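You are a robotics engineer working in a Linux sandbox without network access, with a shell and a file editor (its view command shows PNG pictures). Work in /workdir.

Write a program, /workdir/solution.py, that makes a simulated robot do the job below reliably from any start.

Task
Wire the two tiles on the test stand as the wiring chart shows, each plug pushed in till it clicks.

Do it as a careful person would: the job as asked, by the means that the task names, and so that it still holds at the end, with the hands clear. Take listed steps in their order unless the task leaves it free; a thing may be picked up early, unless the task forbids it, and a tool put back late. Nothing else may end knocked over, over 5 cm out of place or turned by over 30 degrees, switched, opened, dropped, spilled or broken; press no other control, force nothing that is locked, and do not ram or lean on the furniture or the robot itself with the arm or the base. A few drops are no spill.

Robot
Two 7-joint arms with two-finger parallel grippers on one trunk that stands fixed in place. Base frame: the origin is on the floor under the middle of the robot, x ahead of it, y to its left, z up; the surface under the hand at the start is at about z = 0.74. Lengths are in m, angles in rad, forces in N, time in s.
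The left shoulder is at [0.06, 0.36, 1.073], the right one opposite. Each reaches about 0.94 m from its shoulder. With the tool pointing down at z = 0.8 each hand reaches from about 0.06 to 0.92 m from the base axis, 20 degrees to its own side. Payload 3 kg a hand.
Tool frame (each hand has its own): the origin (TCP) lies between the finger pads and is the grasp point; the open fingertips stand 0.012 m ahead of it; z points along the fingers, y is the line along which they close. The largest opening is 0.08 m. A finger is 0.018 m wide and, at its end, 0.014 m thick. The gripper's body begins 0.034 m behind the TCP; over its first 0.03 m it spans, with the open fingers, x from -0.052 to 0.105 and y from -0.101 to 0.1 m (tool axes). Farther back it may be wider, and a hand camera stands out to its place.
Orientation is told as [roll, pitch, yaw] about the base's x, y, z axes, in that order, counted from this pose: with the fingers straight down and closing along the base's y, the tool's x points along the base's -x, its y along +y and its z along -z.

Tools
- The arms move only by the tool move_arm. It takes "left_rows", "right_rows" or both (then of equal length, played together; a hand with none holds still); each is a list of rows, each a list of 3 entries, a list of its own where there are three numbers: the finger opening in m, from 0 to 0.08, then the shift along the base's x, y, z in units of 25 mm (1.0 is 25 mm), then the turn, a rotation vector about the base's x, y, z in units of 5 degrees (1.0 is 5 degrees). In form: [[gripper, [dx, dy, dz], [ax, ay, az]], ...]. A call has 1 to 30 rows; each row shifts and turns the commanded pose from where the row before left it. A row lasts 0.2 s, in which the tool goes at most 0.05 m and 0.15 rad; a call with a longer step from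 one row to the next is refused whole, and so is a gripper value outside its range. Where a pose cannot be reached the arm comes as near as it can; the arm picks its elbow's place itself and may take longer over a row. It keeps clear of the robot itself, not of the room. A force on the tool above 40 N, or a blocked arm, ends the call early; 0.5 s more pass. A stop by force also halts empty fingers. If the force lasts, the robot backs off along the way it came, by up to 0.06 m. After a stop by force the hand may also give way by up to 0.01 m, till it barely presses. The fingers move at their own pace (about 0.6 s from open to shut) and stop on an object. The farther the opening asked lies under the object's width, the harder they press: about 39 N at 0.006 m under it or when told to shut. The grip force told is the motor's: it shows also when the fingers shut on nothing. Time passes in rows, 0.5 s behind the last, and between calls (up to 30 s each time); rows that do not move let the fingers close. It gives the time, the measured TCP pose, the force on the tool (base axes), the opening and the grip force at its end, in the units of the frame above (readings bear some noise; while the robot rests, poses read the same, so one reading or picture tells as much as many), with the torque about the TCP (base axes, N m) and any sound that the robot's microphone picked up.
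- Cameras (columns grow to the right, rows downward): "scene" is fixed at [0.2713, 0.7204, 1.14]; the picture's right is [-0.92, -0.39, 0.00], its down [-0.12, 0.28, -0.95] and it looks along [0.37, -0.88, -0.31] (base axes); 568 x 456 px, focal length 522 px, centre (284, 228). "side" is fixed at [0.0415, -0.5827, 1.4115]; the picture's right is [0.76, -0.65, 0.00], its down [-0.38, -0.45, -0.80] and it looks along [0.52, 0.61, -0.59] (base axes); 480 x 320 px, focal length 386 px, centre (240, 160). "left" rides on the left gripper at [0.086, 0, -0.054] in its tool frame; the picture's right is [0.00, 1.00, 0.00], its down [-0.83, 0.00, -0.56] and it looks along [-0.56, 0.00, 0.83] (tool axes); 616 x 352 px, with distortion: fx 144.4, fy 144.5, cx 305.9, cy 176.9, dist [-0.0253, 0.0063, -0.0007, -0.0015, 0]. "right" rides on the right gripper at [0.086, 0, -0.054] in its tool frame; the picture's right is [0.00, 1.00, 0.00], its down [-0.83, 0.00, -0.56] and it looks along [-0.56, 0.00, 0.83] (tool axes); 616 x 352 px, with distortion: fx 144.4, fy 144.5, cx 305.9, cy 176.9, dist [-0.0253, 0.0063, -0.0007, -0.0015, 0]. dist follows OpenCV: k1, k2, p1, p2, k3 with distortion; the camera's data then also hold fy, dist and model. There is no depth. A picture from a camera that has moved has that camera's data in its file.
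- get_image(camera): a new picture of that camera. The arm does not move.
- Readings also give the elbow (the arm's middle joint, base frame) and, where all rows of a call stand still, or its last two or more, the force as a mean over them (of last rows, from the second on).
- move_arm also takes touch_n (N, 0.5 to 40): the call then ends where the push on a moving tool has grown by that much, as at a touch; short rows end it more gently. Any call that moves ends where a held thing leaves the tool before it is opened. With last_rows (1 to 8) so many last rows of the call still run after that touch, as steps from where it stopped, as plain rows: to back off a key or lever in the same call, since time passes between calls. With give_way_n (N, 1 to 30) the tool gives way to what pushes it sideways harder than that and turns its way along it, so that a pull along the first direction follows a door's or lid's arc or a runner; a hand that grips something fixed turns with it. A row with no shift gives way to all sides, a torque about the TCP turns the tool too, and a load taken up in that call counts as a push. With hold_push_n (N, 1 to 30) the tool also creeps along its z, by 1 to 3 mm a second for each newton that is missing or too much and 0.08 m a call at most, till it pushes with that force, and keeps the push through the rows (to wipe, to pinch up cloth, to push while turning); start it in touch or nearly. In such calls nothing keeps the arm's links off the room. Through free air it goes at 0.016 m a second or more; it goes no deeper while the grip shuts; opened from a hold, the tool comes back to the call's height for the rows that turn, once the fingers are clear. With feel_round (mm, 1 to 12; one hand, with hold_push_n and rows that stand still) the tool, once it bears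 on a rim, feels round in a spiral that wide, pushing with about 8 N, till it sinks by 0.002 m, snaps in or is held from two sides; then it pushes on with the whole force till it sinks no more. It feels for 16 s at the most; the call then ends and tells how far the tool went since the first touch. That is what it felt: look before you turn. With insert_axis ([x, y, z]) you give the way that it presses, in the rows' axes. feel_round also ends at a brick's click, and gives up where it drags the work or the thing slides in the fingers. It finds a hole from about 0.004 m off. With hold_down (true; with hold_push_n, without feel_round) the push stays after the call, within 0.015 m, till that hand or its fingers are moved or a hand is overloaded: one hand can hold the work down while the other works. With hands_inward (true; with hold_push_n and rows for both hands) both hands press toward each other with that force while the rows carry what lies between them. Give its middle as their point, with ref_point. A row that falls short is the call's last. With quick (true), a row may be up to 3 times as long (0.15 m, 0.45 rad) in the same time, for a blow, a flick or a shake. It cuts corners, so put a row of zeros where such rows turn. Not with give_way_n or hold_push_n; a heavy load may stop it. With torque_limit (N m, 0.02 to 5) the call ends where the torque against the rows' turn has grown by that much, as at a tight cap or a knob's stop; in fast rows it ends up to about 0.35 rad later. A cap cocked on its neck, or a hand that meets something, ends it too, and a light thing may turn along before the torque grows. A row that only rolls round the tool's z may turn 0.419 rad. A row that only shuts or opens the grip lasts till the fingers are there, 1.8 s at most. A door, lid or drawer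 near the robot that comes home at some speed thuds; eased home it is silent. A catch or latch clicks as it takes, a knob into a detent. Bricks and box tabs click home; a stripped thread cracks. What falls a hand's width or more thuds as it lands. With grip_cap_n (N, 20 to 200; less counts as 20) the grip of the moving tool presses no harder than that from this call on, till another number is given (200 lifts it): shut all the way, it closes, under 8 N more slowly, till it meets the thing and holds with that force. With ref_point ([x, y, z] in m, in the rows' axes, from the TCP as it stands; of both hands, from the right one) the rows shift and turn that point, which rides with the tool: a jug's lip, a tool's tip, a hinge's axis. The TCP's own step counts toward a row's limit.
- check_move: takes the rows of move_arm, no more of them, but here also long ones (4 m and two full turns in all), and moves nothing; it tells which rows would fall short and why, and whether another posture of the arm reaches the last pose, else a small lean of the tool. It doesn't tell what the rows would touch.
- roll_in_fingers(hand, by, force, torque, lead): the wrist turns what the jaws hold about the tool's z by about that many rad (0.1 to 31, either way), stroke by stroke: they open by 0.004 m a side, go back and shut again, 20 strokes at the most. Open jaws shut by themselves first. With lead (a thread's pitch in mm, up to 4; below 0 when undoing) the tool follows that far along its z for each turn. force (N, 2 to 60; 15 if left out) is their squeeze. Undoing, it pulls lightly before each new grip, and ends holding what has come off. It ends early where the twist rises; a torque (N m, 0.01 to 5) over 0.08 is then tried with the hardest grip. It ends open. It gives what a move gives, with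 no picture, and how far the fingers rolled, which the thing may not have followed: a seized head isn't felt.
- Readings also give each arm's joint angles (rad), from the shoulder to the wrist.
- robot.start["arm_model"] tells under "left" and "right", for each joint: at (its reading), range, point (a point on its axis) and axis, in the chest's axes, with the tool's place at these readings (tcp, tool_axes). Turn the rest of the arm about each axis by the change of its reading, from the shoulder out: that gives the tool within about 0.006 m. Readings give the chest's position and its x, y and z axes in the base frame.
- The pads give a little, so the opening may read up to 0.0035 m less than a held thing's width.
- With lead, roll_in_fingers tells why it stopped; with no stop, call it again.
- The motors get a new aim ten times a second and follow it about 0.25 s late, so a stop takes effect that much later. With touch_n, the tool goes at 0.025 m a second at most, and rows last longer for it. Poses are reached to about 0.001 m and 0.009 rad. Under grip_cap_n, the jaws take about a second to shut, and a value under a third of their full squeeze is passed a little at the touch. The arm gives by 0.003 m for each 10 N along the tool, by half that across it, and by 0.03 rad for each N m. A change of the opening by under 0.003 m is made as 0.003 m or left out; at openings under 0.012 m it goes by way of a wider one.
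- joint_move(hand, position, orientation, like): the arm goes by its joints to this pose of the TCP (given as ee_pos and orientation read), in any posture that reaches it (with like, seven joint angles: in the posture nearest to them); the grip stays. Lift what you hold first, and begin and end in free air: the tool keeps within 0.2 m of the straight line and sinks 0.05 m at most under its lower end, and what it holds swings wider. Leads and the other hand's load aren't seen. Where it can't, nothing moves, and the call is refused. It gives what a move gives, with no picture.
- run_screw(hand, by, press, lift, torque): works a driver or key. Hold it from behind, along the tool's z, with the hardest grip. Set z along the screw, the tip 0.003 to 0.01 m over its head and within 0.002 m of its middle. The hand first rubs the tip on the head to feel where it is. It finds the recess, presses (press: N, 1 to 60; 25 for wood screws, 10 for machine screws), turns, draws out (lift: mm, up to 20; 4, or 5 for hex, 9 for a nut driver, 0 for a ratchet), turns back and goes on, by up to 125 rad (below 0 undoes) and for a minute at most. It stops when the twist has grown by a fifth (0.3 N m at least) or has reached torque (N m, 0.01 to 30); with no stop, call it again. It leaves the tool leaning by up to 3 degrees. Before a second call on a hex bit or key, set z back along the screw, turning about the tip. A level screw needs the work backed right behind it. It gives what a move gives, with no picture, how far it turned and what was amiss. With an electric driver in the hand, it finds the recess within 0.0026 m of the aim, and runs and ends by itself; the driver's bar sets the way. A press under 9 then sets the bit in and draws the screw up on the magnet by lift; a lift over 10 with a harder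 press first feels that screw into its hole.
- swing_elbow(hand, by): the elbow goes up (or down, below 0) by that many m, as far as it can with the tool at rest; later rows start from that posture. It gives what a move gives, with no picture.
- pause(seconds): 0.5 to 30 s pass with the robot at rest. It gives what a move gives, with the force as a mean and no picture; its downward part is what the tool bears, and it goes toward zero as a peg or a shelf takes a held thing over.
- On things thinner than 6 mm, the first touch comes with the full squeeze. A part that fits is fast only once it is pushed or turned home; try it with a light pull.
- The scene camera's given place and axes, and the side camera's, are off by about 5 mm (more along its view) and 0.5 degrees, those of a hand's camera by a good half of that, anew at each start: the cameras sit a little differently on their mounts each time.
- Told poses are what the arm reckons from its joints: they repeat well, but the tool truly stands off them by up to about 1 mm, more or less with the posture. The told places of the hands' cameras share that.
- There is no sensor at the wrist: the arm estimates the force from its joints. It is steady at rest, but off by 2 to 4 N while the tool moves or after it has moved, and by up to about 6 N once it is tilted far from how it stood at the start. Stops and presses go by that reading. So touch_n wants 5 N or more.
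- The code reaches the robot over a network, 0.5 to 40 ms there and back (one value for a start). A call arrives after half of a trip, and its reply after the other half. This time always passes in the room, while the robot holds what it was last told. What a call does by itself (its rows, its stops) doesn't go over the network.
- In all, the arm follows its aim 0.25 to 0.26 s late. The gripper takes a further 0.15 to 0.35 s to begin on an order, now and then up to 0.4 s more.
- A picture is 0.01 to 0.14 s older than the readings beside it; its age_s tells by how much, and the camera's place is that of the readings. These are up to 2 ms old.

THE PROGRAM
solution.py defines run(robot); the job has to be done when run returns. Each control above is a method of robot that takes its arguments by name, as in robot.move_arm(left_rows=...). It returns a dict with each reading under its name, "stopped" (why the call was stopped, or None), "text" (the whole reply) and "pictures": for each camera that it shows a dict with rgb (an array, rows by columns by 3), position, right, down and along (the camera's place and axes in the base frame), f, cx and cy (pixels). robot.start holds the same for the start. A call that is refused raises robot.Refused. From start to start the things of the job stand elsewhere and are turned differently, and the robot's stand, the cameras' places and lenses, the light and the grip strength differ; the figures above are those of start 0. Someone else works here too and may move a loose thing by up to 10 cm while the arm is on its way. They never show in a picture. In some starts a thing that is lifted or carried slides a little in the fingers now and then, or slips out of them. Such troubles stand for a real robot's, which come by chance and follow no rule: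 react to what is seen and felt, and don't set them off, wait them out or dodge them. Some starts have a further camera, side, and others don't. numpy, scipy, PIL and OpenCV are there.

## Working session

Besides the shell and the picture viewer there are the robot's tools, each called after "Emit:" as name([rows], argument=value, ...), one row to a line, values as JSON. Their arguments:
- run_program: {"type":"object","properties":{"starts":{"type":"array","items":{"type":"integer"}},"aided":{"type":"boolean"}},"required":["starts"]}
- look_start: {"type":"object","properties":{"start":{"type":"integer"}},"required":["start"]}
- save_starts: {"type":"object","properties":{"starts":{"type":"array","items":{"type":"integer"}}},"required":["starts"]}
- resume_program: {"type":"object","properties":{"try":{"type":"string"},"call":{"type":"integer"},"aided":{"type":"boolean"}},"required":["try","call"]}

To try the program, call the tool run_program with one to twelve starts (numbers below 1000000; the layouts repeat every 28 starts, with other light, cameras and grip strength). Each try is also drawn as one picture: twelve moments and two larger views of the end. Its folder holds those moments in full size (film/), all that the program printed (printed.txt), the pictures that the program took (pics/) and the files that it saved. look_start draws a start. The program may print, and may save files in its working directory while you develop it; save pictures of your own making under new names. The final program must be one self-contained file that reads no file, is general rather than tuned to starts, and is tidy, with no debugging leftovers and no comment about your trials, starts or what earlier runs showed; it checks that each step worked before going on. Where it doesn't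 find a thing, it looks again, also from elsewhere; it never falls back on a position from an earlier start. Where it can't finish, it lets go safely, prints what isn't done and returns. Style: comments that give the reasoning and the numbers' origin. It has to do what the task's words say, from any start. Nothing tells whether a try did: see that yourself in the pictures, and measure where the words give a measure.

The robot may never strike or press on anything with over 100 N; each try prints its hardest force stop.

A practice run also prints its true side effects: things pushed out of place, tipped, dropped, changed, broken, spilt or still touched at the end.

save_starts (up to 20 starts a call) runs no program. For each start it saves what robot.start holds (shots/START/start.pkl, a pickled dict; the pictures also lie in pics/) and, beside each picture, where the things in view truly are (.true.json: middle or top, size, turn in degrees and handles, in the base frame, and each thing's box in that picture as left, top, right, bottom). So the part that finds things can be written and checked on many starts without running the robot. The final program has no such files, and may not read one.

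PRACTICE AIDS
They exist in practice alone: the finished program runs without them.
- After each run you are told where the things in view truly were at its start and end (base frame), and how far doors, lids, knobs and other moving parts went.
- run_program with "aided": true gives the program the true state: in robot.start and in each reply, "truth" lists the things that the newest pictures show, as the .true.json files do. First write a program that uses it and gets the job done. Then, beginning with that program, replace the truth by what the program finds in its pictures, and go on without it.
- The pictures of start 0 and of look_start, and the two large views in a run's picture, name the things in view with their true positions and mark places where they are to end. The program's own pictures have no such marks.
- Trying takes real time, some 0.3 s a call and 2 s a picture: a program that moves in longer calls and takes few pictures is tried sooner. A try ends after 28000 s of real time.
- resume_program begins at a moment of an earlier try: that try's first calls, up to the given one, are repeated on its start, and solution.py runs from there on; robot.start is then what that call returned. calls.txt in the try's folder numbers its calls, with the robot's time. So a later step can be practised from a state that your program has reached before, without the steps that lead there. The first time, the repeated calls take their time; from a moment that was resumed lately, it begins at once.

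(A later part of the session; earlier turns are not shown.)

```bash
cd /workdir && sed -n 420,900p final.py
```

```text
    """Which points on the bench are seen through the stand, or through a seated plug that would pass for loose."""
    (u, d, h), (eye_u, eye_d, eye_h) = np.moveaxis(stand.local(points), -1, 0), stand.local(eye)
    u_at_face = u + (eye_u - u) * np.clip(d / (d - eye_d), 0, 1)
    hidden = (d < 0.002) & (np.minimum(np.abs(u), np.abs(u_at_face)) < STAND_BOX[1][0])
    high_u, high_d = (x + (e - x) * h / (h - eye_h) for x, e in ((u, eye_u), (d, eye_d)))   # at the sockets' height
    for socket in seated:
        hidden |= (np.abs(high_u - SOCKETS[socket]) < 0.02) & (high_d > -0.015) & (high_d < 0.042)
    return hidden


def find_plugs(view, stand, colour, seated):
    """The loose plugs of a colour. One whose nose and tail are hard to tell is given both ways round."""
    step, right, out = 0.002, stand.right, -stand.inward
    points = lattice(stand.lying(stand.local(view.eye)[0]), right, out, (-0.36, 0.36), (-0.1, 0.36), step)
    hidden = hidden_from(view.eye, stand, points, seated)
    image = view.sample(colour, points) * ~hidden
    covered = view.sample(OTHER_COLOUR[colour], points) * (cv2.GaussianBlur(image, (0, 0), 3) > 0.2)

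    # Candidates have colour on the body and on the tail, and none beside the body or before the nose.
    offsets = lattice(np.zeros(3), right, out, (-0.036, 0.037), (-0.036, 0.037), step)
    headings, scores = rad(np.arange(0, 360, 15)), []
    for heading in headings:
        a, b = offsets @ along(heading), np.abs(offsets @ along(heading + np.pi / 2))
        body, beside, before, tail = (zone / zone.sum() for zone in (
            (np.abs(a) < 0.012) & (b < 0.0055), (np.abs(a) < 0.012) & (b > 0.012) & (b < 0.018),
            (a > 0.02) & (a < 0.028) & (b < 0.005), (a < -0.017) & (a > -0.034) & (b < 0.003)))
        scores.append(cv2.filter2D(image, -1, body - 0.5 * beside - 0.3 * before + 0.3 * tail)
                      + cv2.filter2D(covered, -1, 0.8 * body))

    best, plugs = np.max(scores, 0) * view.shows(points, 12) * ~hidden, []
    for _ in range(8):          # there are four plugs of a colour; the rest is room for false candidates
        cell = np.unravel_index(best.argmax(), best.shape)
        if best[cell] < 0.65:   # half of the full score
            break
        heading = headings[np.argmax([score[cell] for score in scores])]
        plugs += [fit_plug(Plug(colour, points[cell], heading + flip), [view], (0.006, 0.006, 0, 0.4, 0))
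                  for flip in (0, np.pi)]
        a, b = np.moveaxis(np.abs((points - points[cell]) @ turn(UP * heading)), -1, 0)[:2]
        best[(a < 0.03) & (b < 0.013)] = 0

    def outdone(plug, other):
        same_way = abs(wrap(plug.heading - other.heading)) < np.pi / 2
        return plug.coincides(other) and other.likeness > plug.likeness + (0 if same_way else 0.2)

    return [plug for plug in plugs if plug.likeness > 0.55 and not any(outdone(plug, other) for other in plugs)]


# ----------------------------------------------------------------------------------------------------------------------
# Pairing the plugs. Leads of a colour look alike and may cross, so only the cord tells which two plugs are one lead.
# ----------------------------------------------------------------------------------------------------------------------

STRIDE = 0.005          # the step in which cords are followed; a step over bare mat costs 2
UNSEEN = 60             # the cost at which a lead is no longer believed: that of half a cord over bare mat
CLEAR_MARGIN = 8        # a pairing is sure when each other pairing costs this much more: 20 mm of missing cord


class Cords:
    """The cords of one colour in a view, as they appear on the bench."""

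    def __init__(self, view, colour):
        self.eye, self.step, self.height = view.eye, 0.0015, TABLE + 0.002      # a cord is about 3 mm thick
        self.corner = self.eye[:2] - (0.35, 0.6)
        points = lattice(np.r_[self.corner, self.height], along(0), along(np.pi / 2), (0, 0.8), (0, 1.2), self.step)
        own, other = (cv2.GaussianBlur(view.sample(c, points), (0, 0), 1.2) for c in (colour, OTHER_COLOUR[colour]))
        # Under the other colour and outside the picture a cord may run unseen, so a step there costs only 0.8.
        self.cost = 2 * np.minimum(np.clip(1 - own / 0.7, 0, 1), np.clip(1 - other, 0.4, 1))
        self.cost[~view.shows(points, 2)] = 0.8

    def outlet(self, plug):
        """Where a plug's cord seems to set out on the bench, as x + iy, and in which direction."""
        relief = (plug.centre - plug.axes[:, 0] * back for back in (TAIL - 0.01, TAIL))
        a, b = (self.eye + (p - self.eye) * (self.eye[2] - self.height) / (self.eye[2] - p[2]) for p in relief)
        return complex(*b[:2]), np.angle(complex(*(b - a)[:2]))

    def follow(self, plug):
        """A beam search from a plug: for each stride, the 400 cheapest ways so far.

        A cord is stiff, so bends cost too. That takes the search straight through crossings.
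        """
        place, heading = self.outlet(plug)
        places, headings, costs, stages = np.array([place]), np.array([heading]), np.zeros(1), []
        bends = rad(np.array([-34, -22, -14, -8, -4, 0, 4, 8, 14, 22, 34]))
        for _ in range(int(0.42 / STRIDE)):
            parents = np.repeat(np.arange(len(places)), len(bends))
            headings = (headings[:, None] + bends).ravel()
            places = places[parents] + STRIDE * np.exp(1j * headings)
            cells = np.array([places.imag - self.corner[1], places.real - self.corner[0]]) / self.step
            costs = (costs[:, None] + (bends / rad(15)) ** 2).ravel()
            costs += map_coordinates(self.cost, cells, order=1, cval=2)
            # Of ways with nearly the same place and heading only the cheapest stays, which keeps the beam wide.
            order = np.argsort(costs)
            keys = np.array([cells[0] // 2, cells[1] // 2, headings % (2 * np.pi) // 0.15]).T @ [1e6, 1e2, 1]
            keep = order[np.sort(np.unique(keys[order], return_index=True)[1])[:400]]
            places, headings, costs = places[keep], headings[keep], costs[keep]
            stages.append((places, headings, costs, parents[keep]))
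        return stages

    def join(self, stages, plug):
        """(cost, path) of the best of those ways that runs into this plug's tail after about a cord's length."""
        end, heading = self.outlet(plug)
        length, slack = (0.35, 0.03) if plug.socket else (CORD, 0.015)      # a cord that hangs nearer looks longer
        best = (np.inf, 0, 0)
        for k, (places, headings, costs, _) in enumerate(stages):
            total = costs + np.abs(places - end) / 0.002 + (wrap(headings - heading - np.pi) / 0.4) ** 2
            total += (((k + 1) * STRIDE - length) / slack) ** 2
            best = min(best, (total.min(), k, total.argmin()))
        cost, k, i = best
        path = []
        for places, _, _, parents in stages[k::-1]:
            path.append([places[i].real, places[i].imag, self.height])
            i = parents[i]
        return cost, np.array(path[::-1])


def cord_offset(view, colour, point, heading):
    """The sideways shift from a point to the nearest cord that runs past it at this heading, within 20 mm."""
    points = lattice(point, along(heading + np.pi / 2), along(heading), (-0.02, 0.0205), (-0.004, 0.0045), 0.001)
    offsets = points.mean(0) - point
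    return offsets[np.argmax(view.sample(colour, points).mean(0) - 15 * np.linalg.norm(offsets, axis=1))]


class Lead:
    """Two plugs and the path of their cord. The first plug is loose, the second may be in a socket."""

    def __init__(self, ends, path, cost):
        self.ends, self.path, self.cost, self.margin = ends, path, cost, np.inf

    def apart_from(self, other):
        return not any(a.coincides(b) for a in self.ends for b in other.ends)

    def partner(self, plug):
        return self.ends[plug is self.ends[0]]

    def path_from(self, plug):
        return self.path if plug is self.ends[0] else self.path[::-1]


def find_leads(view, stand, colour, seated, strangers=()):
    """The leads of a colour that are still to be wired, each with its margin over the best pairing without it.

    Strangers are plugs as they lay before the last one went in. One that has not stirred since is hardly its partner.
    """
    links = [set(link) for link_colour, link in CHART if link_colour == colour and not set(link) <= seated]
    if not links:
        return []
    cords, loose = Cords(view, colour), find_plugs(view, stand, colour, seated)
    fixed = [Plug(colour, stand.point(SOCKETS[socket], 0.016), stand.heading, socket=socket)
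             for link in links for socket in link & seated]
    leads = []
    for plug in loose:
        stages = cords.follow(plug)
        unstirred = max((np.exp(-(np.linalg.norm(plug.centre - old.centre) / 0.007) ** 2
                                - (wrap(plug.heading - old.heading) / rad(6)) ** 2) for old in strangers), default=0)
        for end in loose + fixed:
            if not end.coincides(plug):
                cost, path = cords.join(stages, end)
                cost += 40 * sum(lack(p.likeness, 0.9) for p in (plug, end) if not p.socket)
                cost += 1.5 * CLEAR_MARGIN * unstirred * bool(end.socket)
                if cost < UNSEEN:
                    leads.append(Lead((plug, end), path, cost))

    # The leads are chosen together: no plug belongs to two, and there are only as many as the chart has left.
    choices = [[]] + [[lead] for lead in leads]
    if len(links) == 2:
        choices += [[a, b] for a, b in combinations(leads, 2) if a.apart_from(b)]
    choices = [c for c in choices if sum(not lead.ends[1].socket for lead in c) <= len(links) - len(fixed)]

    def total(choice):
        return sum(lead.cost - UNSEEN for lead in choice)

    best = min(choices, key=total)
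    for lead in best:
        rivals = [c for c in choices if not any(set(other.ends) == set(lead.ends) for other in c)]
        lead.margin = min(map(total, rivals)) - total(best)
    return best


# ----------------------------------------------------------------------------------------------------------------------
# The arms
# ----------------------------------------------------------------------------------------------------------------------

FREE_AIR = TABLE + 0.19     # above the stand's top even if joint_move sinks by its 0.05 m
CARRY = TABLE + 0.122       # a plug carried this high clears the wired cords, and the camera looks down on the sockets
SKIM = TABLE + 0.035        # a plug carried this low clears lying things, and its cord stays on the bench
TUG = 9                     # a touch that ends a move: twice the error of the force reading while the tool moves
CORD_GAP = 0.024            # the opening through which a cord slips even at 45 degrees to the 18 mm wide pads
STILL = (np.zeros(3), np.zeros(3))


class Setback(Exception):
    """A step did not work. The job looks again and goes on from what it sees."""


class Arm:
    """An arm's kinematics, to choose a posture in which a whole course of poses is within reach.

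    Between joint moves the arm only follows the tool, so a posture badly chosen runs into a joint's end on the way.
    """

    def __init__(self, readings, name):
        model = readings["arm_model"][name]
        self.side = 1 if name == "left" else -1
        self.chest = np.array(readings["chest position"])
        self.at, self.range = np.array(model["at"]), np.array(model["range"])
        self.points, self.axes = np.array(model["point"]), np.array(model["axis"])
        self.axes /= np.linalg.norm(self.axes, axis=1)[:, None]
        self.tcp, self.tool = np.array(model["tcp"]), np.array(model["tool_axes"]).T
        self.shoulder = self.chest + self.points[0]

    def forward(self, joints):
        """The tool's place and axes, and each joint's point and axis. Joint 3 is the elbow, joint 4 the wrist."""
        rotation, shift, points, axes = np.eye(3), self.chest, [], []
        for point, axis, angle in zip(self.points, self.axes, joints - self.at):
            points.append(rotation @ point + shift)
            axes.append(rotation @ axis)
            rotation = rotation @ turn(axis * angle)
            shift = points[-1] - rotation @ point
        return rotation @ self.tcp + shift, rotation @ self.tool, np.array(points), np.array(axes)

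    def solve(self, joints, pose, swing=None, rounds=4):
        """Damped least squares toward a pose; a radian counts as 0.3 m. Gives (joints, miss, the joints' points).

        The swing is a weak wish for how far the elbow stands out of the upright plane through shoulder and wrist.
        """
        for _ in range(rounds):
            place, tool, points, axes = self.forward(joints)
            miss = np.r_[pose[0] - place, 0.3 * cv2.Rodrigues(pose[1] @ tool.T)[0].ravel()]
            jacobian, error = np.vstack([np.cross(axes, place - points).T, 0.3 * axes.T]), miss
            if swing is not None:
                out = np.cross(UP, points[4] - self.shoulder)
                out *= self.side / np.linalg.norm(out)
                row = np.cross(axes, points[3] - points) @ out * (np.arange(7) < 3)
                jacobian = np.vstack([jacobian, 0.1 * row])
                error = np.r_[miss, 0.1 * (swing - (points[3] - self.shoulder) @ out)]
            step = jacobian.T @ np.linalg.solve(jacobian @ jacobian.T + 2e-5 * np.eye(len(error)), error)
            size = np.abs(step).max()
            joints = np.clip(joints + step * min(1.0, 0.3 / (size + 1e-9)), *self.range.T)
            if size < 2e-3:
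                break
        return joints, np.linalg.norm(miss), points

    def posture(self, pose, swing):
        """Solve from a guess with the elbow up, the shoulder turned to the place and the wrist to the heading."""
        reach = pose[0] - self.shoulder
        azimuth, heading = np.arctan2(reach[1], reach[0]), np.arctan2(-pose[1][1, 0], -pose[1][0, 0])
        guess = np.array([-self.side * azimuth, 0.5, 0, 1.9, 0, 0.6, self.side * (heading - azimuth)])
        return self.solve(guess, pose, swing, 40)

    def reserve(self, joints, miss, points):
        """The least reserve of a posture, roughly in rad: below 0 it is too tight, and 0.15 is ample."""
        to_ends = min((joints - self.range[:, 0]).min(), (self.range[:, 1] - joints).min()) - 0.1
        to_straight = joints[3] - 0.55
        # A rack stands beside the robot, so the elbow and the forearm go at most 0.04 m outside the shoulder.
        to_rack = 0.40 - max(self.side * points[3, 1], self.side * points[3:5, 1].mean())
        return min(to_ends, to_straight, 4 * to_rack, 0.15) - 100 * max(0, miss - 0.003)

    def plan(self, poses):
        """(least reserve on the course, joints at its first pose) for the best of a few swings of the elbow."""
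        best = (-np.inf, None)
        path = [pose for a, b in zip(poses, poses[1:]) for pose in between(a, b, 0.04, 0.15)]
        for swing in (0, -0.05, 0.05, -0.1, 0.1, -0.16):
            first = state = self.posture(poses[0], swing)
            score = self.reserve(*state)
            for pose in path:
                if score <= best[0]:
                    break
                state = self.solve(state[0], pose)
                score = min(score, self.reserve(*state))
            score -= 0.5 * abs(swing)
            if score > best[0]:
                best = (score, first[0])
        return best


class Hand:
    """One hand with its arm and camera. Both hands keep the robot's latest reply in the same readings."""

    def __init__(self, robot, readings, name):
        self.robot, self.readings, self.name = robot, readings, name
        self.arm, self.camera = Arm(readings, name), Camera(readings["pictures"][name], self.pose)
        self.side = self.arm.side
        self.opening, self.clicked = 0.08, False
        self.stand = None       # the stand as this hand measures it, so that the arm's own error drops out

    def read(self, what):
        return np.array(self.readings[f"{self.name}_{what}"])

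    @property
    def pose(self):
        return self.read("ee_pos"), Rotation.from_euler("xyz", self.read("orientation")).as_matrix() @ DOWN

    @property
    def holding(self):
        """The fingers are told to shut, and something keeps them at least half a cord's thickness apart."""
        return self.opening == 0 and self.read("width") > 0.0015

    def play(self, steps, **options):
        """Run (shift, turn) steps as rows, in move_arm's units of 25 mm and 5 degrees. Tells whether it was stopped."""
        rows = [[self.opening, (shift / 0.025).tolist(), (np.degrees(spin) / 5).tolist()] for shift, spin in steps]
        for first in range(0, len(rows), 30):
            reply = self.robot.move_arm(**{f"{self.name}_rows": rows[first:first + 30]}, **options)
            self.readings.update(reply)
            self.clicked |= "snap" in (reply.get("heard") or "")
            if reply["stopped"]:
                return True
        return False

    def nudge(self, shift):
        """Shift the commanded pose slowly. Unlike move, this keeps the push that the arm's give has built up."""
        rows = int(np.linalg.norm(shift) / 0.0013) + 1
        return self.play([(shift / rows, np.zeros(3))] * rows)

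    def move(self, *poses, **options):
        """Go through poses on straight lines, in rows a little under move_arm's limits of 0.05 m and 0.15 rad."""
        path = [self.pose]
        for pose in poses:
            path += between(path[-1], pose, 0.04, 0.13)
        return self.play([(b[0] - a[0], turn_between(a[1], b[1])) for a, b in zip(path, path[1:])], **options)

    def is_at(self, pose, within=0.005):
        return np.linalg.norm(self.pose[0] - pose[0]) <= within

    def reach(self, *poses, **options):
        self.move(*poses, **options)
        if not self.is_at(poses[-1]):
            raise Setback(f"the {self.name} hand was held up on its way")

    def grip(self, opening):
        self.opening = opening
        if self.play([STILL]):      # a stop halts the fingers too
            self.play([STILL])

    def let_go(self):
        """Open only a little, so as not to push the neighbours about, but enough to free a cord, and rise."""
        self.grip(min(max(self.opening, self.read("width") + 0.008, CORD_GAP), 0.08))
        self.move(at_height(self.pose, FREE_AIR))

    def can_follow(self, poses):
        """The course is within the arm's reach, and stays a gripper's width short of the other hand's parking place."""
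        return all(self.side * place[1] > -0.25 for place, _ in poses) and self.arm.plan(poses)[0] > -0.05

    def travel(self, *poses):
        """Go through free air to the first pose, in a posture that suits those to follow."""
        if self.pose[0][2] < FREE_AIR - 0.01:
            self.reach(at_height(self.pose, FREE_AIR))
        place, axes = poses[0]
        with suppress(self.robot.Refused):      # where the joints find no way, the straight line is left
            self.readings.update(self.robot.joint_move(
                hand=self.name, position=place.tolist(), like=self.arm.plan(poses)[1].tolist(),
                orientation=Rotation.from_matrix(axes @ DOWN).as_euler("xyz").tolist()))
        if not self.is_at(poses[0]):
            self.reach(poses[0])

    def park(self):
        """Wait high up and as far out as the forearm may go, out of the other hand's way."""
        pose = np.array([0.47, 0.42 * self.side, 1.1]), DOWN
        if not self.is_at(pose, 0.01):
            self.travel(pose)

    def look(self):
        self.play([STILL])          # a picture is older than the readings, so the arm comes to rest first
        return View(self.robot.get_image(camera=self.name)["pictures"][self.name]["rgb"], self.camera, self.pose)


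# ----------------------------------------------------------------------------------------------------------------------
# Where there is room for the hand, and where a plug should lie
# ----------------------------------------------------------------------------------------------------------------------

# The fingers take a plug from above and behind. They must lean by 21 degrees or more for the gripper's body to clear
# the stand's top at a socket, and by 27 at the most for the camera to clear the bench at a lying plug. The full lean
# holds a plug best against tipping nose up, and leaves the wrist 6 degrees to make up for it if it does.
LEAST_TILT, TILT, FULL_TILT = rad([21, 23, 27])
# The TCP from the body's middle: so high that the leaning fingertips just clear the bench, and so far back that they
# close on the middle of the body.
GRIP_POINT = np.array([-0.004, 0, 0.0085])
ROOM = 0.022            # between a plug's middle and a hanging cord: half a body, and half the cord's uncertainty
ASIDE = 0.33            # how far to either side things are laid: the stand's half length and a gripper's half width

# The gripper in its tool frame: body (front, rear and the bulge opposite the camera), camera and half-open fingers.
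HULL = np.vstack([box_points((-0.022, 0.022), (-0.101, 0.101), (-0.046, -0.034)),
                  box_points((-0.032, 0.032), (-0.101, 0.101), (-0.11, -0.058)),
                  box_points((-0.052, -0.03), (-0.03, 0.03), (-0.08, -0.044)),
                  box_points((0.075, 0.11), (-0.02, 0.02), (-0.09, -0.05)),
                  box_points((-0.009, 0.009), (-0.033, 0.033), (-0.034, 0.012))])
# A plug from above in its own frame: the body, and the line from strain relief to nose.
FOOTPRINT = np.vstack([box_points((-0.014, 0.014), (-0.008, 0.008), (0, 0)),
                       box_points((-TAIL, TAIL), (-0.004, 0.004), (0, 0))])

# A way to take a plug. The slew turns the hand off the plug's heading; the closing pads then turn the plug in line.
Grip = namedtuple("Grip", "slew tilt opening")


def grip_pose(plug, grip):
    """The hand's pose for a grip. It follows the pitch of a plug that a twisted cord holds up at one end."""
    tilt = np.clip(grip.tilt + plug.pitch * np.cos(grip.slew), -rad(25), FULL_TILT)
    return plug.centre + plug.axes @ turn(UP * grip.slew) @ GRIP_POINT, leaning(plug.heading + grip.slew, tilt)


def in_rectangle(points, place, heading, ahead, aside):
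    x, y, _ = ((points - place) @ turn(UP * heading)).T
    return ((x > ahead[0]) & (x < ahead[1]) & (np.abs(y) < aside)).any()


def under_fingers(points, place, heading, opening):
    """The fingertips are 18 mm wide and 14 mm thick; 2 to 3 mm are added all round."""
    return in_rectangle(points, place, heading, (-0.012, 0.015), opening / 2 + 0.016)


def under_camera(points, place, heading):
    """At the full lean, the camera's edge 0.12 m behind the TCP comes down to below the top of a lying plug."""
    return in_rectangle(points, place, heading, (-0.13, -0.1), 0.025)


def hand_room(stand, pose, wired):
    """The gap between the gripper and the stand, with a plug standing 40 mm out of each wired socket."""
    points = stand.local(pose[0] + HULL @ pose[1].T)
    boxes = [STAND_BOX] + [((SOCKETS[s] - 0.008, 0, -SOCKET_HEIGHT), (SOCKETS[s] + 0.008, 0.04, 0.007)) for s in wired]
    return min(np.linalg.norm(np.maximum(lack(points, low), lack(high, points)), axis=1).min()
               for low, high in np.array(boxes))


def cord_room(stand, points, wired):
    """How far points on the bench are from being under the cords of wired sockets; below 0 inside a loop."""
    u, d, _ = np.moveaxis(stand.local(points), -1, 0)
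    room = np.ones_like(u)
    for _, link in CHART:
        ends = [SOCKETS[socket] for socket in link if socket in wired]
        if len(ends) == 1:      # the cord comes straight out, and is down on the bench after 0.1 m
            room = np.minimum(room, np.hypot(u - ends[0], np.maximum(d - 0.1, 0)))
        elif ends:              # half an ellipse, not quite as deep as the cord would reach if it were drawn to a V
            half, drop = abs(ends[1] - ends[0]) / 2, SOCKET_HEIGHT - LYING
            depth = 0.85 * np.sqrt((CORD / 2) ** 2 - half ** 2 - drop ** 2)
            x, y = u - np.mean(ends), np.maximum(d - 0.04, 1e-6)
            room = np.minimum(room, np.hypot(x, y) * (1 - 1 / np.hypot(x / half, y / depth)))
    return room


def beyond_reach(stand, points, wired):
    """How far points are, at the least, from any place that a cord wired at both ends could be drawn to."""
    u, d, _ = np.moveaxis(stand.local(points), -1, 0)
    ways = [sum(np.hypot(u - SOCKETS[socket], d - 0.04) for socket in link) for _, link in CHART if set(link) <= wired]
    return (np.min([np.ones_like(u), *ways], 0) - CORD) / 2


class Scene:
    """What one view from above shows on the bench. The first lead is the one that is being wired."""

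    def __init__(self, view, stand, leads):
        self.view, self.stand, self.leads = view, stand, leads
        self.loose = [plug for lead in leads for plug in lead.ends if not plug.socket]

    def plug_points(self, but=None):
        outlines = [plug.centre + FOOTPRINT @ plug.axes.T for plug in self.loose if plug is not but]
        return np.vstack([np.empty((0, 3)), *outlines])

    def cord_points(self, but=None):
        return np.vstack([lead.path_from(but)[6:] if but in lead.ends else lead.path for lead in self.leads])


class Site:
    """A loose plug in its scene, and the ways to bring it to a better place, which is to last while these are wired.

    A place's fault is in metres of detour: a wish counts a few times the distance by which it is missed, a must 20
    times or more.
    """

    def __init__(self, scene, lead, plug, wired, socket=None):
        self.scene, self.stand, self.plug, self.wired = scene, scene.stand, plug, wired
        self.path, self.partner = lead.path_from(plug), lead.partner(plug)
        self.toward = self.stand.lying(SOCKETS[socket], 0.1) if socket else plug.centre
        # A map of the distance to the nearest other plug or cord, as far out as is safely short of the bench's edge.
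        self.step, self.span = 0.002, (-0.45, 0.45)
        points = lattice(self.stand.lying(0), self.stand.right, -self.stand.inward, self.span, (0, 0.27), self.step)
        empty = (sum(scene.view.sample(colour, points - UP * 0.005) for colour in COLOURS) < 0.5).astype(np.uint8)
        cv2.polylines(empty, [self.cells(self.path).round().astype(np.int32)], False, 1, 6)
        cv2.circle(empty, self.cells(plug.centre).round().astype(int).tolist(), 12, 1, -1)
        self.gaps = distance_to(empty == 0) * self.step
        self.places = points[::5, ::5].reshape(-1, 3)

    def cells(self, points):
        return (self.stand.local(points)[..., :2] - (self.span[0], 0)) / self.step
```

```bash
cd /workdir && sed -n 900,1473p final.py | head -c 29000
```

```text
        return (self.stand.local(points)[..., :2] - (self.span[0], 0)) / self.step

    def gap(self, points):
        return map_coordinates(self.gaps, self.cells(np.atleast_2d(points)).T[::-1], order=1, mode="nearest")

    def fault(self, places):
        u, d, _ = self.stand.local(places).T
        span = np.linalg.norm(places - self.partner.centre, axis=1)
        # It must lie clear of the wired cords, far enough out for the gripper to turn, and before the stand.
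        fault = 20 * (lack(cord_room(self.stand, places, self.wired), 0.04) + lack(d, 0.095) + lack(ASIDE, np.abs(u)))
        # It should lie well out, with room for the fingers, and near where it has to go.
        fault += 3 * lack(0.16, d) + 5 * lack(self.gap(places), 0.035) + np.linalg.norm(places - self.toward, axis=1)
        # The cord must stay slack from a seated partner; a loose partner should be neither crowded nor pulled along.
        return fault + (20 * lack(0.25, span) if self.partner.socket else 3 * lack(span, 0.07) + lack(0.2, span))

    def spots(self):
        """The four best places, apart from each other, in case the arm cannot reach the first."""
        faults, spots = self.fault(self.places), []
        for _ in range(4):
            spots.append(self.places[faults.argmin()])
            faults[np.linalg.norm(self.places - spots[-1], axis=1) < 0.045] = np.inf
        return spots

    def drags(self, seated):
        """(where to pinch the cord, its heading there, where to take it), best first. The plug trails behind."""
        stand, places, drags = self.stand, self.places, []
        offsets = self.plug.centre - places
        distances, (u, d, _) = np.linalg.norm(offsets, axis=1), stand.local(places).T
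        for k in range(3, len(self.path) - 6, 2):
            point, trail = self.path[k], TAIL + (k + 1) * STRIDE
            faults = self.fault(places + offsets * np.minimum(1, trail / np.maximum(distances, 1e-6))[:, None])
            faults += 0.3 * np.linalg.norm(places - point, axis=1)
            # The hand must stay before the stand and off the wired cords, and go far enough to take the plug along.
            faults += 20 * (lack(d, 0.08) + lack(ASIDE, np.abs(u)) + lack(distances, trail + 0.02))
            for share in (0.3, 0.6, 1):
                passed = point + share * (places - point)
                room = np.minimum(cord_room(stand, passed, seated), beyond_reach(stand, passed, seated))
                faults += 20 * lack(room, CORD_GAP / 2)
            if self.partner.socket:     # a taut cord would pull the stand along
                outlet = self.partner.centre - TAIL * stand.inward
                faults += 40 * lack(CORD - k * STRIDE - 0.025, np.linalg.norm(places - outlet, axis=1))
            # The pinch needs room, also from the cord's own other parts, and a short trail is steered best.
            rest = np.r_[self.path[:max(k - 8, 0)], self.path[k + 8:]]
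            gap = min(self.gap(point)[0], np.linalg.norm(rest - point, axis=1).min())
            fault = faults.min() + 40 * lack(cord_room(stand, point, seated), ROOM) + 15 * lack(gap, 0.025)
            # A wired cord in the pinch would drag the stand away, with less force than the arm can feel.
            fault += 0.5 * trail + 100 * lack(beyond_reach(stand, point, seated), CORD_GAP / 2)
            if self.partner.socket:     # farther from the plug the cord may be on its way up to the socket
                fault += 8 * lack(0.09, trail)
            course = self.path[k - 2] - self.path[k + 2]
            drags.append((fault, point, np.arctan2(course[1], course[0]), places[faults.argmin()]))
        return [drag[1:] for drag in sorted(drags, key=lambda drag: drag[0])]

    def rakes(self, seated):
        """(from, to) for the shut fingertips, to draw out a plug that lies crosswise within 0.14 m of the stand."""
        stand, rakes = self.stand, []
        things = np.vstack([self.scene.plug_points(), self.scene.cord_points()])
        gain = 0.14 - stand.local(self.plug.centre)[1]
        if gain < 0.015 or abs(wrap(self.plug.heading - stand.heading)) < rad(45):
            return []
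        # The tips go down behind the body or else behind the cord, which gives the more the farther from the plug.
        for k, point in enumerate([self.plug.centre - 0.008 * self.plug.axes[:, 0], *self.path[:17:4]]):
            u, d, _ = stand.local(point)
            behind = [stand.point(u, d - back) for back in np.arange(0.018, 0.05, 0.004)]
            free = [p for p in behind if not under_fingers(things, p - 0.003 * stand.inward, stand.heading, 0.004)]
            goal = stand.point(u, min(d + gain + 0.015 * (k - 1), 0.22))
            if free and cord_room(stand, np.linspace(free[0], goal, 6), seated).min() > 0.02:
                rakes.append((free[0], goal))
        return rakes


# ----------------------------------------------------------------------------------------------------------------------
# The job
# ----------------------------------------------------------------------------------------------------------------------

HOLD_DOWN = 24          # on the stand's top: its friction then takes a plug's push, and the arm's stop is 16 N away
GIVE = 0.0003           # the arm's give for each newton, from the robot's description
# Where to aim in turn, as u and h from the socket's middle: twice at the middle, then round it by what it forgives.
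AIMS = ((0, 0), (0, 0), (0, 0.002), (0, -0.002), (0.002, 0), (-0.002, 0))


class Job:
    def __init__(self, robot):
        self.robot, readings = robot, dict(robot.start)
        self.left, self.right = self.hands = [Hand(robot, readings, name) for name in ("left", "right")]
        self.stand, self.stand_known = None, False
        self.seated = set()     # the sockets in which a plug has clicked
        self.strangers = []     # see find_leads
        self.reached_for = []   # where the fingers went down since the last click, so that no failure is kept up
        self.askew = 0          # how often a plug has sat askew in the fingers since the last click

    def other(self, hand):
        return self.right if hand is self.left else self.left

    def nearer_first(self, point):
        return sorted(self.hands, key=lambda hand: -hand.side * point[1])

    def bring(self, hand, *poses):
        self.other(hand).park()
        hand.travel(*poses)

    def empty_sockets(self):
        return [name for name in SOCKETS if name not in self.seated]

    def unwired(self):
        return [(colour, link) for colour, link in CHART if not set(link) <= self.seated]

    def times_reached_for(self, point):
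        return sum(np.linalg.norm((point - old)[:2]) < 0.012 for old in self.reached_for)

    # ---- Looking

    def locate_stand(self):
        """Look over the bench from one place after another, until two thirds of the sockets' score is seen."""
        for place in ((0.5, 0.05, 0.98), (0.5, -0.12, 0.98), (0.42, 0.18, 1.0), (0.56, -0.02, 1.02)):
            hand = self.nearer_first(place)[0]
            self.bring(hand, (np.array(place), leaning(0, rad(10))))
            score, stand = search_stand(hand.look())
            if score > 6 and all(self.measure_stand(each, stand) for each in (hand, self.other(hand))):
                self.stand, self.stand_known = hand.stand, True
                return
        raise Setback("the test stand was not found")

    def measure_stand(self, hand, stand):
        """Measure the stand with a hand's camera and, the first time, that camera's mount along with it."""
        # The u on the hand's own side, d, h, turn and tilt of each view. The low ones are where the plugs will go
        # in, and are left out when cords hang there.
        low = [] if self.seated else [(0.06, 0.05, 0.02, 0, 23), (0.16, 0.05, 0.02, 0, 23)]
        places = [(0.12, 0.08, 0.13, 0, 10), (0.1, 0.06, 0.08, 0, 0), (0.06, 0.10, 0.06, -25, 23), *low,
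                  (0.16, 0.10, 0.06, 25, 23)]
        views = []

        def pose(u, d, h, slew, tilt):
            return stand.point(-hand.side * u, d, h), leaning(stand.heading - hand.side * rad(slew), rad(tilt))

        def sightings():
            return [sighting for view in views for sighting in sight_sockets(view, stand, self.empty_sockets())]

        self.bring(hand, *[pose(*place) for place in places])
        for place in places:
            hand.reach(pose(*place))
            views.append(hand.look())
            if len(views) == 2:     # the two high views must bear the stand out before the hand goes down before it
                if len(sightings()) < len(self.empty_sockets()) / 2:
                    return False
                stand, _ = fit_stand(stand, sightings(), 0.02)
        for _ in range(2):
            stand, miss = fit_stand(stand, sightings(), 0.02, None if hand.stand else hand.camera)
        if miss > 0.6:              # half as much again as a sighting's own error
            return False
        hand.stand = stand
        return True

    def overview(self, u, back=0.0):
        """Look down on the bench before the stand, from the usual distance or from so much farther back."""
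        if not self.stand_known:
            self.locate_stand()
        # Leaning back by 10 degrees, the camera sees from the sockets to 0.34 m before them.
        pose = self.stand.point(u, 0.135 + back, 0.13), leaning(self.stand.heading, rad(-10))
        hand = self.nearer_first(pose[0])[0]
        self.bring(hand, pose)
        view = hand.look()
        if not back:            # from farther away the sockets are too small to judge by
            self.check_stand(view, hand.stand)
        return view

    def check_stand(self, view, stand):
        """Check by the sockets that the stand is still in its place, and that no plug has come out."""
        sightings = sight_sockets(view, stand, SOCKETS)
        shift = np.linalg.norm(fit_stand(stand, sightings, 0.01)[0].origin - stand.origin) if sightings else 0
        # A shift under half the sockets' search range is made up for when aiming. The fingers hide three at the most.
        if shift > 0.007 or sockets_in_place(view, stand) < len(SOCKETS) / 2:
            self.stand_known = False
            raise Setback("the test stand has moved")
        self.seated -= {name for _, name, _ in sightings}

    def across(self, lead):
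        return np.mean([self.stand.local(plug.centre)[0] for plug in lead.ends])

    def find_lead(self, colour, link):
        """The scene round a link's lead: the one that is begun, or else the outermost one on the link's side."""
        middle, begun, best = np.mean([SOCKETS[socket] for socket in link]), self.seated & set(link), None
        outward = -1 if middle < -0.01 else 1
        first = middle * (1.8 if colour == "red" else 0.6)      # red leads are best sought outside the yellow ones
        # A cord is lost where it leaves the picture, so further views are taken from the sides and from farther back.
        for offset, back in ((0, 0), (0.13, 0), (0, 0.09), (-0.13, 0), (0.24, 0.09), (-0.24, 0.09)):
            u = np.clip(first + outward * offset, -0.32, 0.32)
            view = self.overview(u, back)
            leads = find_leads(view, self.stand, colour, self.seated, self.strangers)
            fitting = [lead for lead in leads if {lead.ends[1].socket} - {None} == begun]
            if not fitting:
                continue
            lead = max(fitting, key=lambda lead: outward * self.across(lead))
            # One view is enough if the cord is followed well, the pairing is sure, and it is not seen from aside.
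            doubt = lack(UNSEEN / 2, lead.cost) + lack(lead.margin, CLEAR_MARGIN)
            doubt += 200 * lack(0.16, abs(self.across(lead) - u))
            if not best or doubt < best[0]:
                best = doubt, view, [lead] + [other for other in leads if other is not lead]
            if doubt == 0:
                break
        if not best:
            raise Setback(f"no {colour} lead was found")
        _, view, leads = best
        return Scene(view, self.stand, leads + find_leads(view, self.stand, OTHER_COLOUR[colour], self.seated))

    # ---- Choosing the next step

    def grips(self, scene, plug, wired, ways=((0, FULL_TILT), (0, TILT)), patience=2):
        """The best grips on a plug that have room while these sockets are wired. A way is (half turn, tilt)."""
        if cord_room(self.stand, plug.centre, wired) < ROOM or self.times_reached_for(plug.centre) >= patience:
            return []
        plugs, cords, rated = scene.plug_points(but=plug), scene.cord_points(but=plug), []
        # The play is what the open fingers leave beside the body: less where neighbours are close.
        for (rank, (flip, tilt)), slew, play in product(enumerate(ways), rad([0, 12, -12, 24, -24, 36, -36]),
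                                                        (0.013, 0.006)):
            grip = Grip(flip + slew, tilt, WIDTH[plug.colour] / np.cos(slew) + 0.018 * abs(np.tan(slew)) + play)
            pose = grip_pose(plug, grip)
            spot = pose[0], plug.heading + grip.slew
            blocked = under_fingers(plugs, *spot, grip.opening) or (tilt > TILT and under_camera(plugs, *spot))
            if not blocked and hand_room(self.stand, pose, wired) > 0.005:
                on_cord = under_fingers(cords, *spot, grip.opening)
                rated.append((abs(slew) + 0.1 * rank + 0.15 * (play < 0.01) + 0.5 * on_cord, grip))
        return [grip for _, grip in sorted(rated)[:8]]

    def first_end(self, lead, link):
        """Which plug goes first into which socket, so that its partner is left lying free: (plug, socket)."""
        ends = sorted(lead.ends, key=lambda plug: self.stand.local(plug.centre)[0])

        def trouble(i, j):
            """The partner should not be pulled along, nor end under the hanging cord; left is best put to left."""
            u, partner = SOCKETS[link[j]], ends[1 - i]
            span = np.linalg.norm(self.stand.point(u, 0.04) - partner.centre + TAIL * partner.axes[:, 0])
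            aside = (self.stand.local(partner.centre)[0] - u) * (1 - 2 * i)
            way = abs(self.stand.local(ends[i].centre)[0] - u)
            return lack(0.17, span) + 1.5 * lack(aside, 0.07) + 0.04 * (i != j) + 0.05 * way

        i, j = min(product((0, 1), repeat=2), key=lambda choice: trouble(*choice))
        return ends[i], link[j]

    def clear_way(self, scene, link):
        """Move one plug of another lead that this link's cord would bury or shut in. Tells whether it did."""
        after = self.seated | set(link)
        for lead in scene.leads[1:]:
            for plug in (end for end in lead.ends if not end.socket):
                buried = cord_room(self.stand, plug.centre, link) < ROOM
                if buried or (self.grips(scene, plug, self.seated) and not self.grips(scene, plug, after)):
                    # A red plug has to stay free through both yellow links.
                    before_it = {s for colour, sockets in CHART for s in sockets if colour == "yellow" != plug.colour}
                    if self.relocate(Site(scene, lead, plug, after | before_it)):
                        return True
        return False

    def advance(self, colour, link, make_room):
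        """Take one step toward a link: put a plug in, or move one to a better place."""
        scene = self.find_lead(colour, link)
        lead = scene.leads[0]
        if make_room and self.clear_way(scene, link):
            return
        sure = lead.margin >= CLEAR_MARGIN
        if lead.ends[1].socket:
            plug, (socket,) = lead.ends[0], set(link) - self.seated
        else:
            plug, socket = self.first_end(lead, link)
            partner, (second,), then = lead.partner(plug), set(link) - {socket}, self.seated | {socket}
            if make_room and not self.grips(scene, partner, then):
                if self.relocate(Site(scene, lead, partner, then, second)):
                    return
            self.strangers = [end for end in scene.loose if end is not plug and not (end is partner and sure)]
        site = Site(scene, lead, plug, self.seated, socket)
        # The second plug decides what is joined. While its pairing is unsure it is only moved, which shows its cord.
        if sure or not lead.ends[1].socket:
            # Each hand serves the sockets of its own half, which leaves the other half to the holding hand.
            hands = [hand for hand in self.nearer_first(plug.centre + self.stand.point(SOCKETS[socket]))
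                     if hand.side * SOCKETS[socket] <= 0]
            for grip, hand in product(self.grips(scene, plug, self.seated), hands):
                home = self.stand.point(SOCKETS[socket], 0.017, GRIP_POINT[2]), leaning(self.stand.heading, grip.tilt)
                onward = [self.stage(socket, grip), home]
                if hand.can_follow(self.course(grip_pose(plug, grip), onward)):
                    self.connect(hand, site, grip, socket, onward)
                    return
        if not self.relocate(site):
            self.reached_for.clear()
            raise Setback("neither hand can get at the plug or its cord")

    # ---- Taking a plug and putting it down

    def course(self, pose, onward):
        """Down to a grip's pose, up again, out from the stand if it lies beside it, and on through further poses."""
        (u, d, _), height = self.stand.local(pose[0]), max(onward[0][0][2], pose[0][2])
        clear = self.stand.point(u, max(d, 0.05)), pose[1]
        return [at_height(pose, FREE_AIR), pose, at_height(pose, height), at_height(clear, height), *onward]

    def close_in(self, hand, site, grip):
        """Measure a plug anew on the way down to it, from 0.14 m above the bench and from 0.05 m above the plug."""
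        def checked(plug):
            if plug.likeness < 0.6:
                raise Setback("the plug is not where it was seen")
            return plug

        seen, overview, lying = site.plug, site.scene.view, hand.stand.lying(0)[2]
        hand.reach(at_height(grip_pose(seen, grip), TABLE + 0.14))
        above = hand.look()
        plug = flat = fit_plug(Plug(seen.colour, np.r_[seen.centre[:2], lying], seen.heading), [above],
                               (0.01, 0.01, 0, 0.3, 0))
        if flat.likeness < 0.75:    # it may hang from its cord, higher up on the ray along which it was seen
            ray = overview.eye - seen.centre
            guesses = [Plug(seen.colour, seen.centre + ray * rise / ray[2], seen.heading)
                       for rise in (0.012, 0.024, 0.036)]
            plug = likeliest([flat] + [fit_plug(guess, [overview, above], (0.01, 0.01, 0.01, 0.3, 0.3))
                                       for guess in guesses])
        hand.reach((grip_pose(checked(plug), grip)[0] + UP * 0.05, hand.pose[1]), touch_n=TUG)
        near = hand.look()
        if plug is flat:
            plug = flat = fit_plug(flat, [near], (0.004, 0.004, 0, 0.3, 0), close=True)
        # Two views also give height and pitch. Where these are within their own error, lying flat is the surer fit.
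        guesses = [plug, Plug(seen.colour, plug.centre + UP * 0.006, plug.heading, plug.pitch - 0.4)]
        plug = likeliest(fit_plug(guess, [above, near], (0.006, 0.003, 0.006, 0.2, 0.3), close=True)
                         for guess in guesses)
        return checked(flat if abs(plug.pitch) < rad(5) and plug.centre[2] < lying + 0.003 else plug)

    def pick(self, hand, site, grip, onward):
        """Take a plug and carry it to the first onward pose. Gives its middle in the tool's frame."""
        self.reached_for.append(site.plug.centre)
        self.bring(hand, *self.course(grip_pose(site.plug, grip), onward))
        hand.opening = grip.opening
        plug = self.close_in(hand, site, grip)
        pose = grip_pose(plug, grip)
        if hand_room(self.stand, pose, self.seated) < 0.002:
            raise Setback("the plug lies too near the stand")
        hand.reach(shifted(pose, UP * 0.025), pose, touch_n=TUG)
        hand.grip(0)
        # A data plug on its side reads 2 mm narrower, and a cord caught beside the body 3 mm wider.
        if not -0.0015 < hand.read("width") - WIDTH[plug.colour] < 0.0025:
            raise Setback("the fingers did not close on the plug alone")
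        pose = hand.pose
        for _ in range(2):          # a single stop may be the force reading's error; a second one is a taut cord
            stopped = hand.move(*self.course(hand.pose, onward[:1])[2:], touch_n=TUG)
            if not hand.holding:
                raise Setback("the plug slipped out of the fingers")
            if not stopped:
                return (plug.centre - pose[0]) @ pose[1] * (1, 0, 1)        # the pads centre it between them
        self.put_down(hand, pose)
        raise Setback("a cord is caught")

    def put_down(self, hand, pose):
        """Lower a plug to just above the bench, or onto whatever lies there, before letting go."""
        for _ in range(3):
            hand.move(at_height(pose, hand.pose[0][2]), shifted(pose, UP * 0.002), touch_n=TUG)
            if hand.is_at(pose, 0.025) or not hand.holding:
                break
        hand.let_go()

    # ---- Moving a plug to a better place. Each way tells whether it could be used.

    def relocate(self, site):
        return self.carry(site) or self.rake(site) or self.drag(site)

    def carry(self, site):
        """Take the plug by any grip, also upright or from its nose, and lay it down pointing toward the stand."""
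        plug, stand = site.plug, self.stand
        grips = self.grips(site.scene, plug, self.seated, list(product((0, np.pi), (TILT, 0))), patience=3)
        for grip, spot, hand in product(grips, site.spots(), self.nearer_first(plug.centre)):
            held_heading = plug.heading + np.arctan(np.tan(grip.slew))
            swing = np.clip(wrap(stand.heading - held_heading), -rad(100), rad(100))    # what the wrist can turn
            source, goal = grip_pose(plug, grip), grip_pose(Plug(plug.colour, spot, plug.heading + swing), grip)
            low = at_height(goal, SKIM)
            free = stand.local(source[0])[1] > 0.03 and all(
                hand_room(stand, pose, self.seated) > 0.005 and cord_room(stand, pose[0], self.seated) > 0.015
                for pose in between(self.course(source, [low])[3], low, 0.02, 0.2))
            onward = [low if free else at_height(goal, CARRY), goal]
            if hand_room(stand, goal, self.seated) > 0.005 and hand.can_follow(self.course(source, onward)):
                self.pick(hand, site, grip, onward)
                self.put_down(hand, goal)
                return True
        return False

    def begin_stroke(self, source, goal, heading, tilt, lift, opening):
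        """Bring a hand over the start of a stroke along the bench. Gives the hand and the stroke's poses, or None."""
        tips = 0.012 * np.cos(tilt) + 0.009 * np.sin(tilt)          # the fingertips' lowest edge below the TCP
        axes = leaning(heading, tilt)
        for hand in self.nearer_first(source):
            low = hand.stand.origin[2] - SOCKET_HEIGHT + tips
            heights = FREE_AIR, low, low + lift, low + lift, low + lift / 3
            poses = [at_height((place, axes), z) for place, z in zip([source] * 3 + [goal] * 2, heights)]
            room = min(hand_room(self.stand, pose, self.seated) for pose in poses[1:])
            if not self.times_reached_for(source) and room > 0.004 and hand.can_follow(poses):
                self.reached_for.append(source)
                self.bring(hand, *poses)
                hand.opening = opening
                hand.reach(at_height(poses[1], TABLE + 0.08), touch_n=TUG)
                return hand, poses[1:]
        return None

    def rake(self, site):
        """Draw the plug away from the stand with the nearly shut fingertips."""
        for source, goal in site.rakes(self.seated):
            if stroke := self.begin_stroke(source, goal, self.stand.heading, TILT, 0, 0.004):
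                hand, poses = stroke
                hand.move(poses[0], touch_n=TUG)
                hand.move(poses[-1], touch_n=TUG)
                hand.move(shifted(hand.pose, 0.012 * self.stand.inward + 0.005 * UP), touch_n=TUG)   # come off it
                hand.move(at_height(hand.pose, FREE_AIR))
                return True
        return False

    def drag(self, site):
        """Pinch the cord where it lies free, and pull the plug out by it."""
        plugs, inward = site.scene.plug_points(), self.stand.heading
        for (source, heading, goal), flip in product(site.drags(self.seated), (0, np.pi)):
            heading = inward + np.arctan(np.tan(heading - inward)) + flip
            if under_fingers(plugs, source, heading, CORD_GAP):
                continue
            if stroke := self.begin_stroke(source, goal, heading, 0, 0.01, CORD_GAP):
                hand, (down, up, *onward) = stroke
                # A cord that arches is not where a slanting view puts it. From here the camera looks along it.
                offset = cord_offset(hand.look(), site.plug.colour, source, heading)
                hand.move(shifted(hand.pose, offset), shifted(down, offset), touch_n=TUG)
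                hand.grip(0)
                if not hand.holding:
                    raise Setback("the fingers missed the cord")
                hand.move(shifted(up, offset), *onward, touch_n=TUG)
                hand.let_go()
                return True
        return False

    # ---- Plugging in

    def stage(self, socket, grip, aside=0.0):
        """The pose before and above a socket from which the camera sees both the held plug and the sockets."""
        place = self.stand.point(SOCKETS[socket] + aside, 0.05)
        return at_height((place, leaning(self.stand.heading, grip.tilt)), CARRY)

    def connect(self, hand, site, grip, socket, onward):
        """Take a plug and push it into its socket. If it does not go in, it is laid back on the bench."""
        # The look is taken from a little aside, where the plug does not hide the socket, and first the cord's side.
        aside = 0.025 * np.sign(self.stand.local(site.partner.centre)[0] - SOCKETS[socket])
        held = self.pick(hand, site, grip, [self.stage(socket, grip, aside), *onward])
        try:
            for attempt, (u, h) in enumerate(AIMS):
                nose, axes = self.take_aim(hand, site.plug.colour, held, grip, trust=1 if attempt % 2 else 0.5)
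                front = hand.stand.point(SOCKETS[socket] + u, 0.005, h) - axes @ nose, axes
                hand.reach(self.stage(socket, grip))
                with self.stand_held_down(self.other(hand), socket):
                    # The first push is gentle. Later ones go as near to the arm's own stop at 40 N as a step allows.
                    if self.push_home(hand, front, *((22, 36) if attempt else (15, 30))):
                        self.seated.add(socket)
                        self.reached_for, self.askew = [], 0
                        hand.grip(0.026)        # 5 mm beside the body, and still clear of the next socket's plug
                        hand.move(shifted(hand.pose, UP * 0.06 - self.stand.inward * 0.015))
                        return
                aside = -aside
                hand.reach(self.stage(socket, grip, aside), touch_n=TUG)
            raise Setback("the plug does not go in")
        finally:
            if hand.holding:
                hand.move(self.stage(socket, grip), touch_n=2 * TUG)
                self.other(hand).park()
                goals = [grip_pose(Plug(site.plug.colour, spot, hand.stand.heading), grip._replace(slew=0))
                         for spot in site.spots()]
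                self.put_down(hand, next((goal for goal in goals if hand.can_follow([hand.pose, goal])), goals[0]))

    def take_aim(self, hand, colour, held, grip, trust):
        """Measure the sockets and the held plug in one picture, so that the camera's error is the same for both.

        Gives the nose's tip in the tool's frame, and the tool's axes that point the plug straight in. From behind,
        the plug is seen no better than it was on the bench, so a small slide is believed only as far as the trust.
        """
        view, (place, axes) = hand.look(), hand.pose
        if not hand.holding:
            raise Setback("the plug slipped out of the fingers")
        if sightings := sight_sockets(view, hand.stand, self.empty_sockets()):
            hand.stand, _ = fit_stand(hand.stand, sightings, 0.002)
        expected = Plug(colour, place + axes @ held, hand.stand.heading)
        plug = fit_plug(expected, [view], (0.001, 0.002, 0.003, 0, 0.2), close=True, pale=True)
        slide = (plug.centre - expected.centre) @ expected.axes
        # The wrist makes up for pitch between the least tilt and 34 degrees, and the socket takes 3 more.
        tilts = LEAST_TILT, rad(34)
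        upright = tilts[0] - rad(3) < grip.tilt - plug.pitch
```

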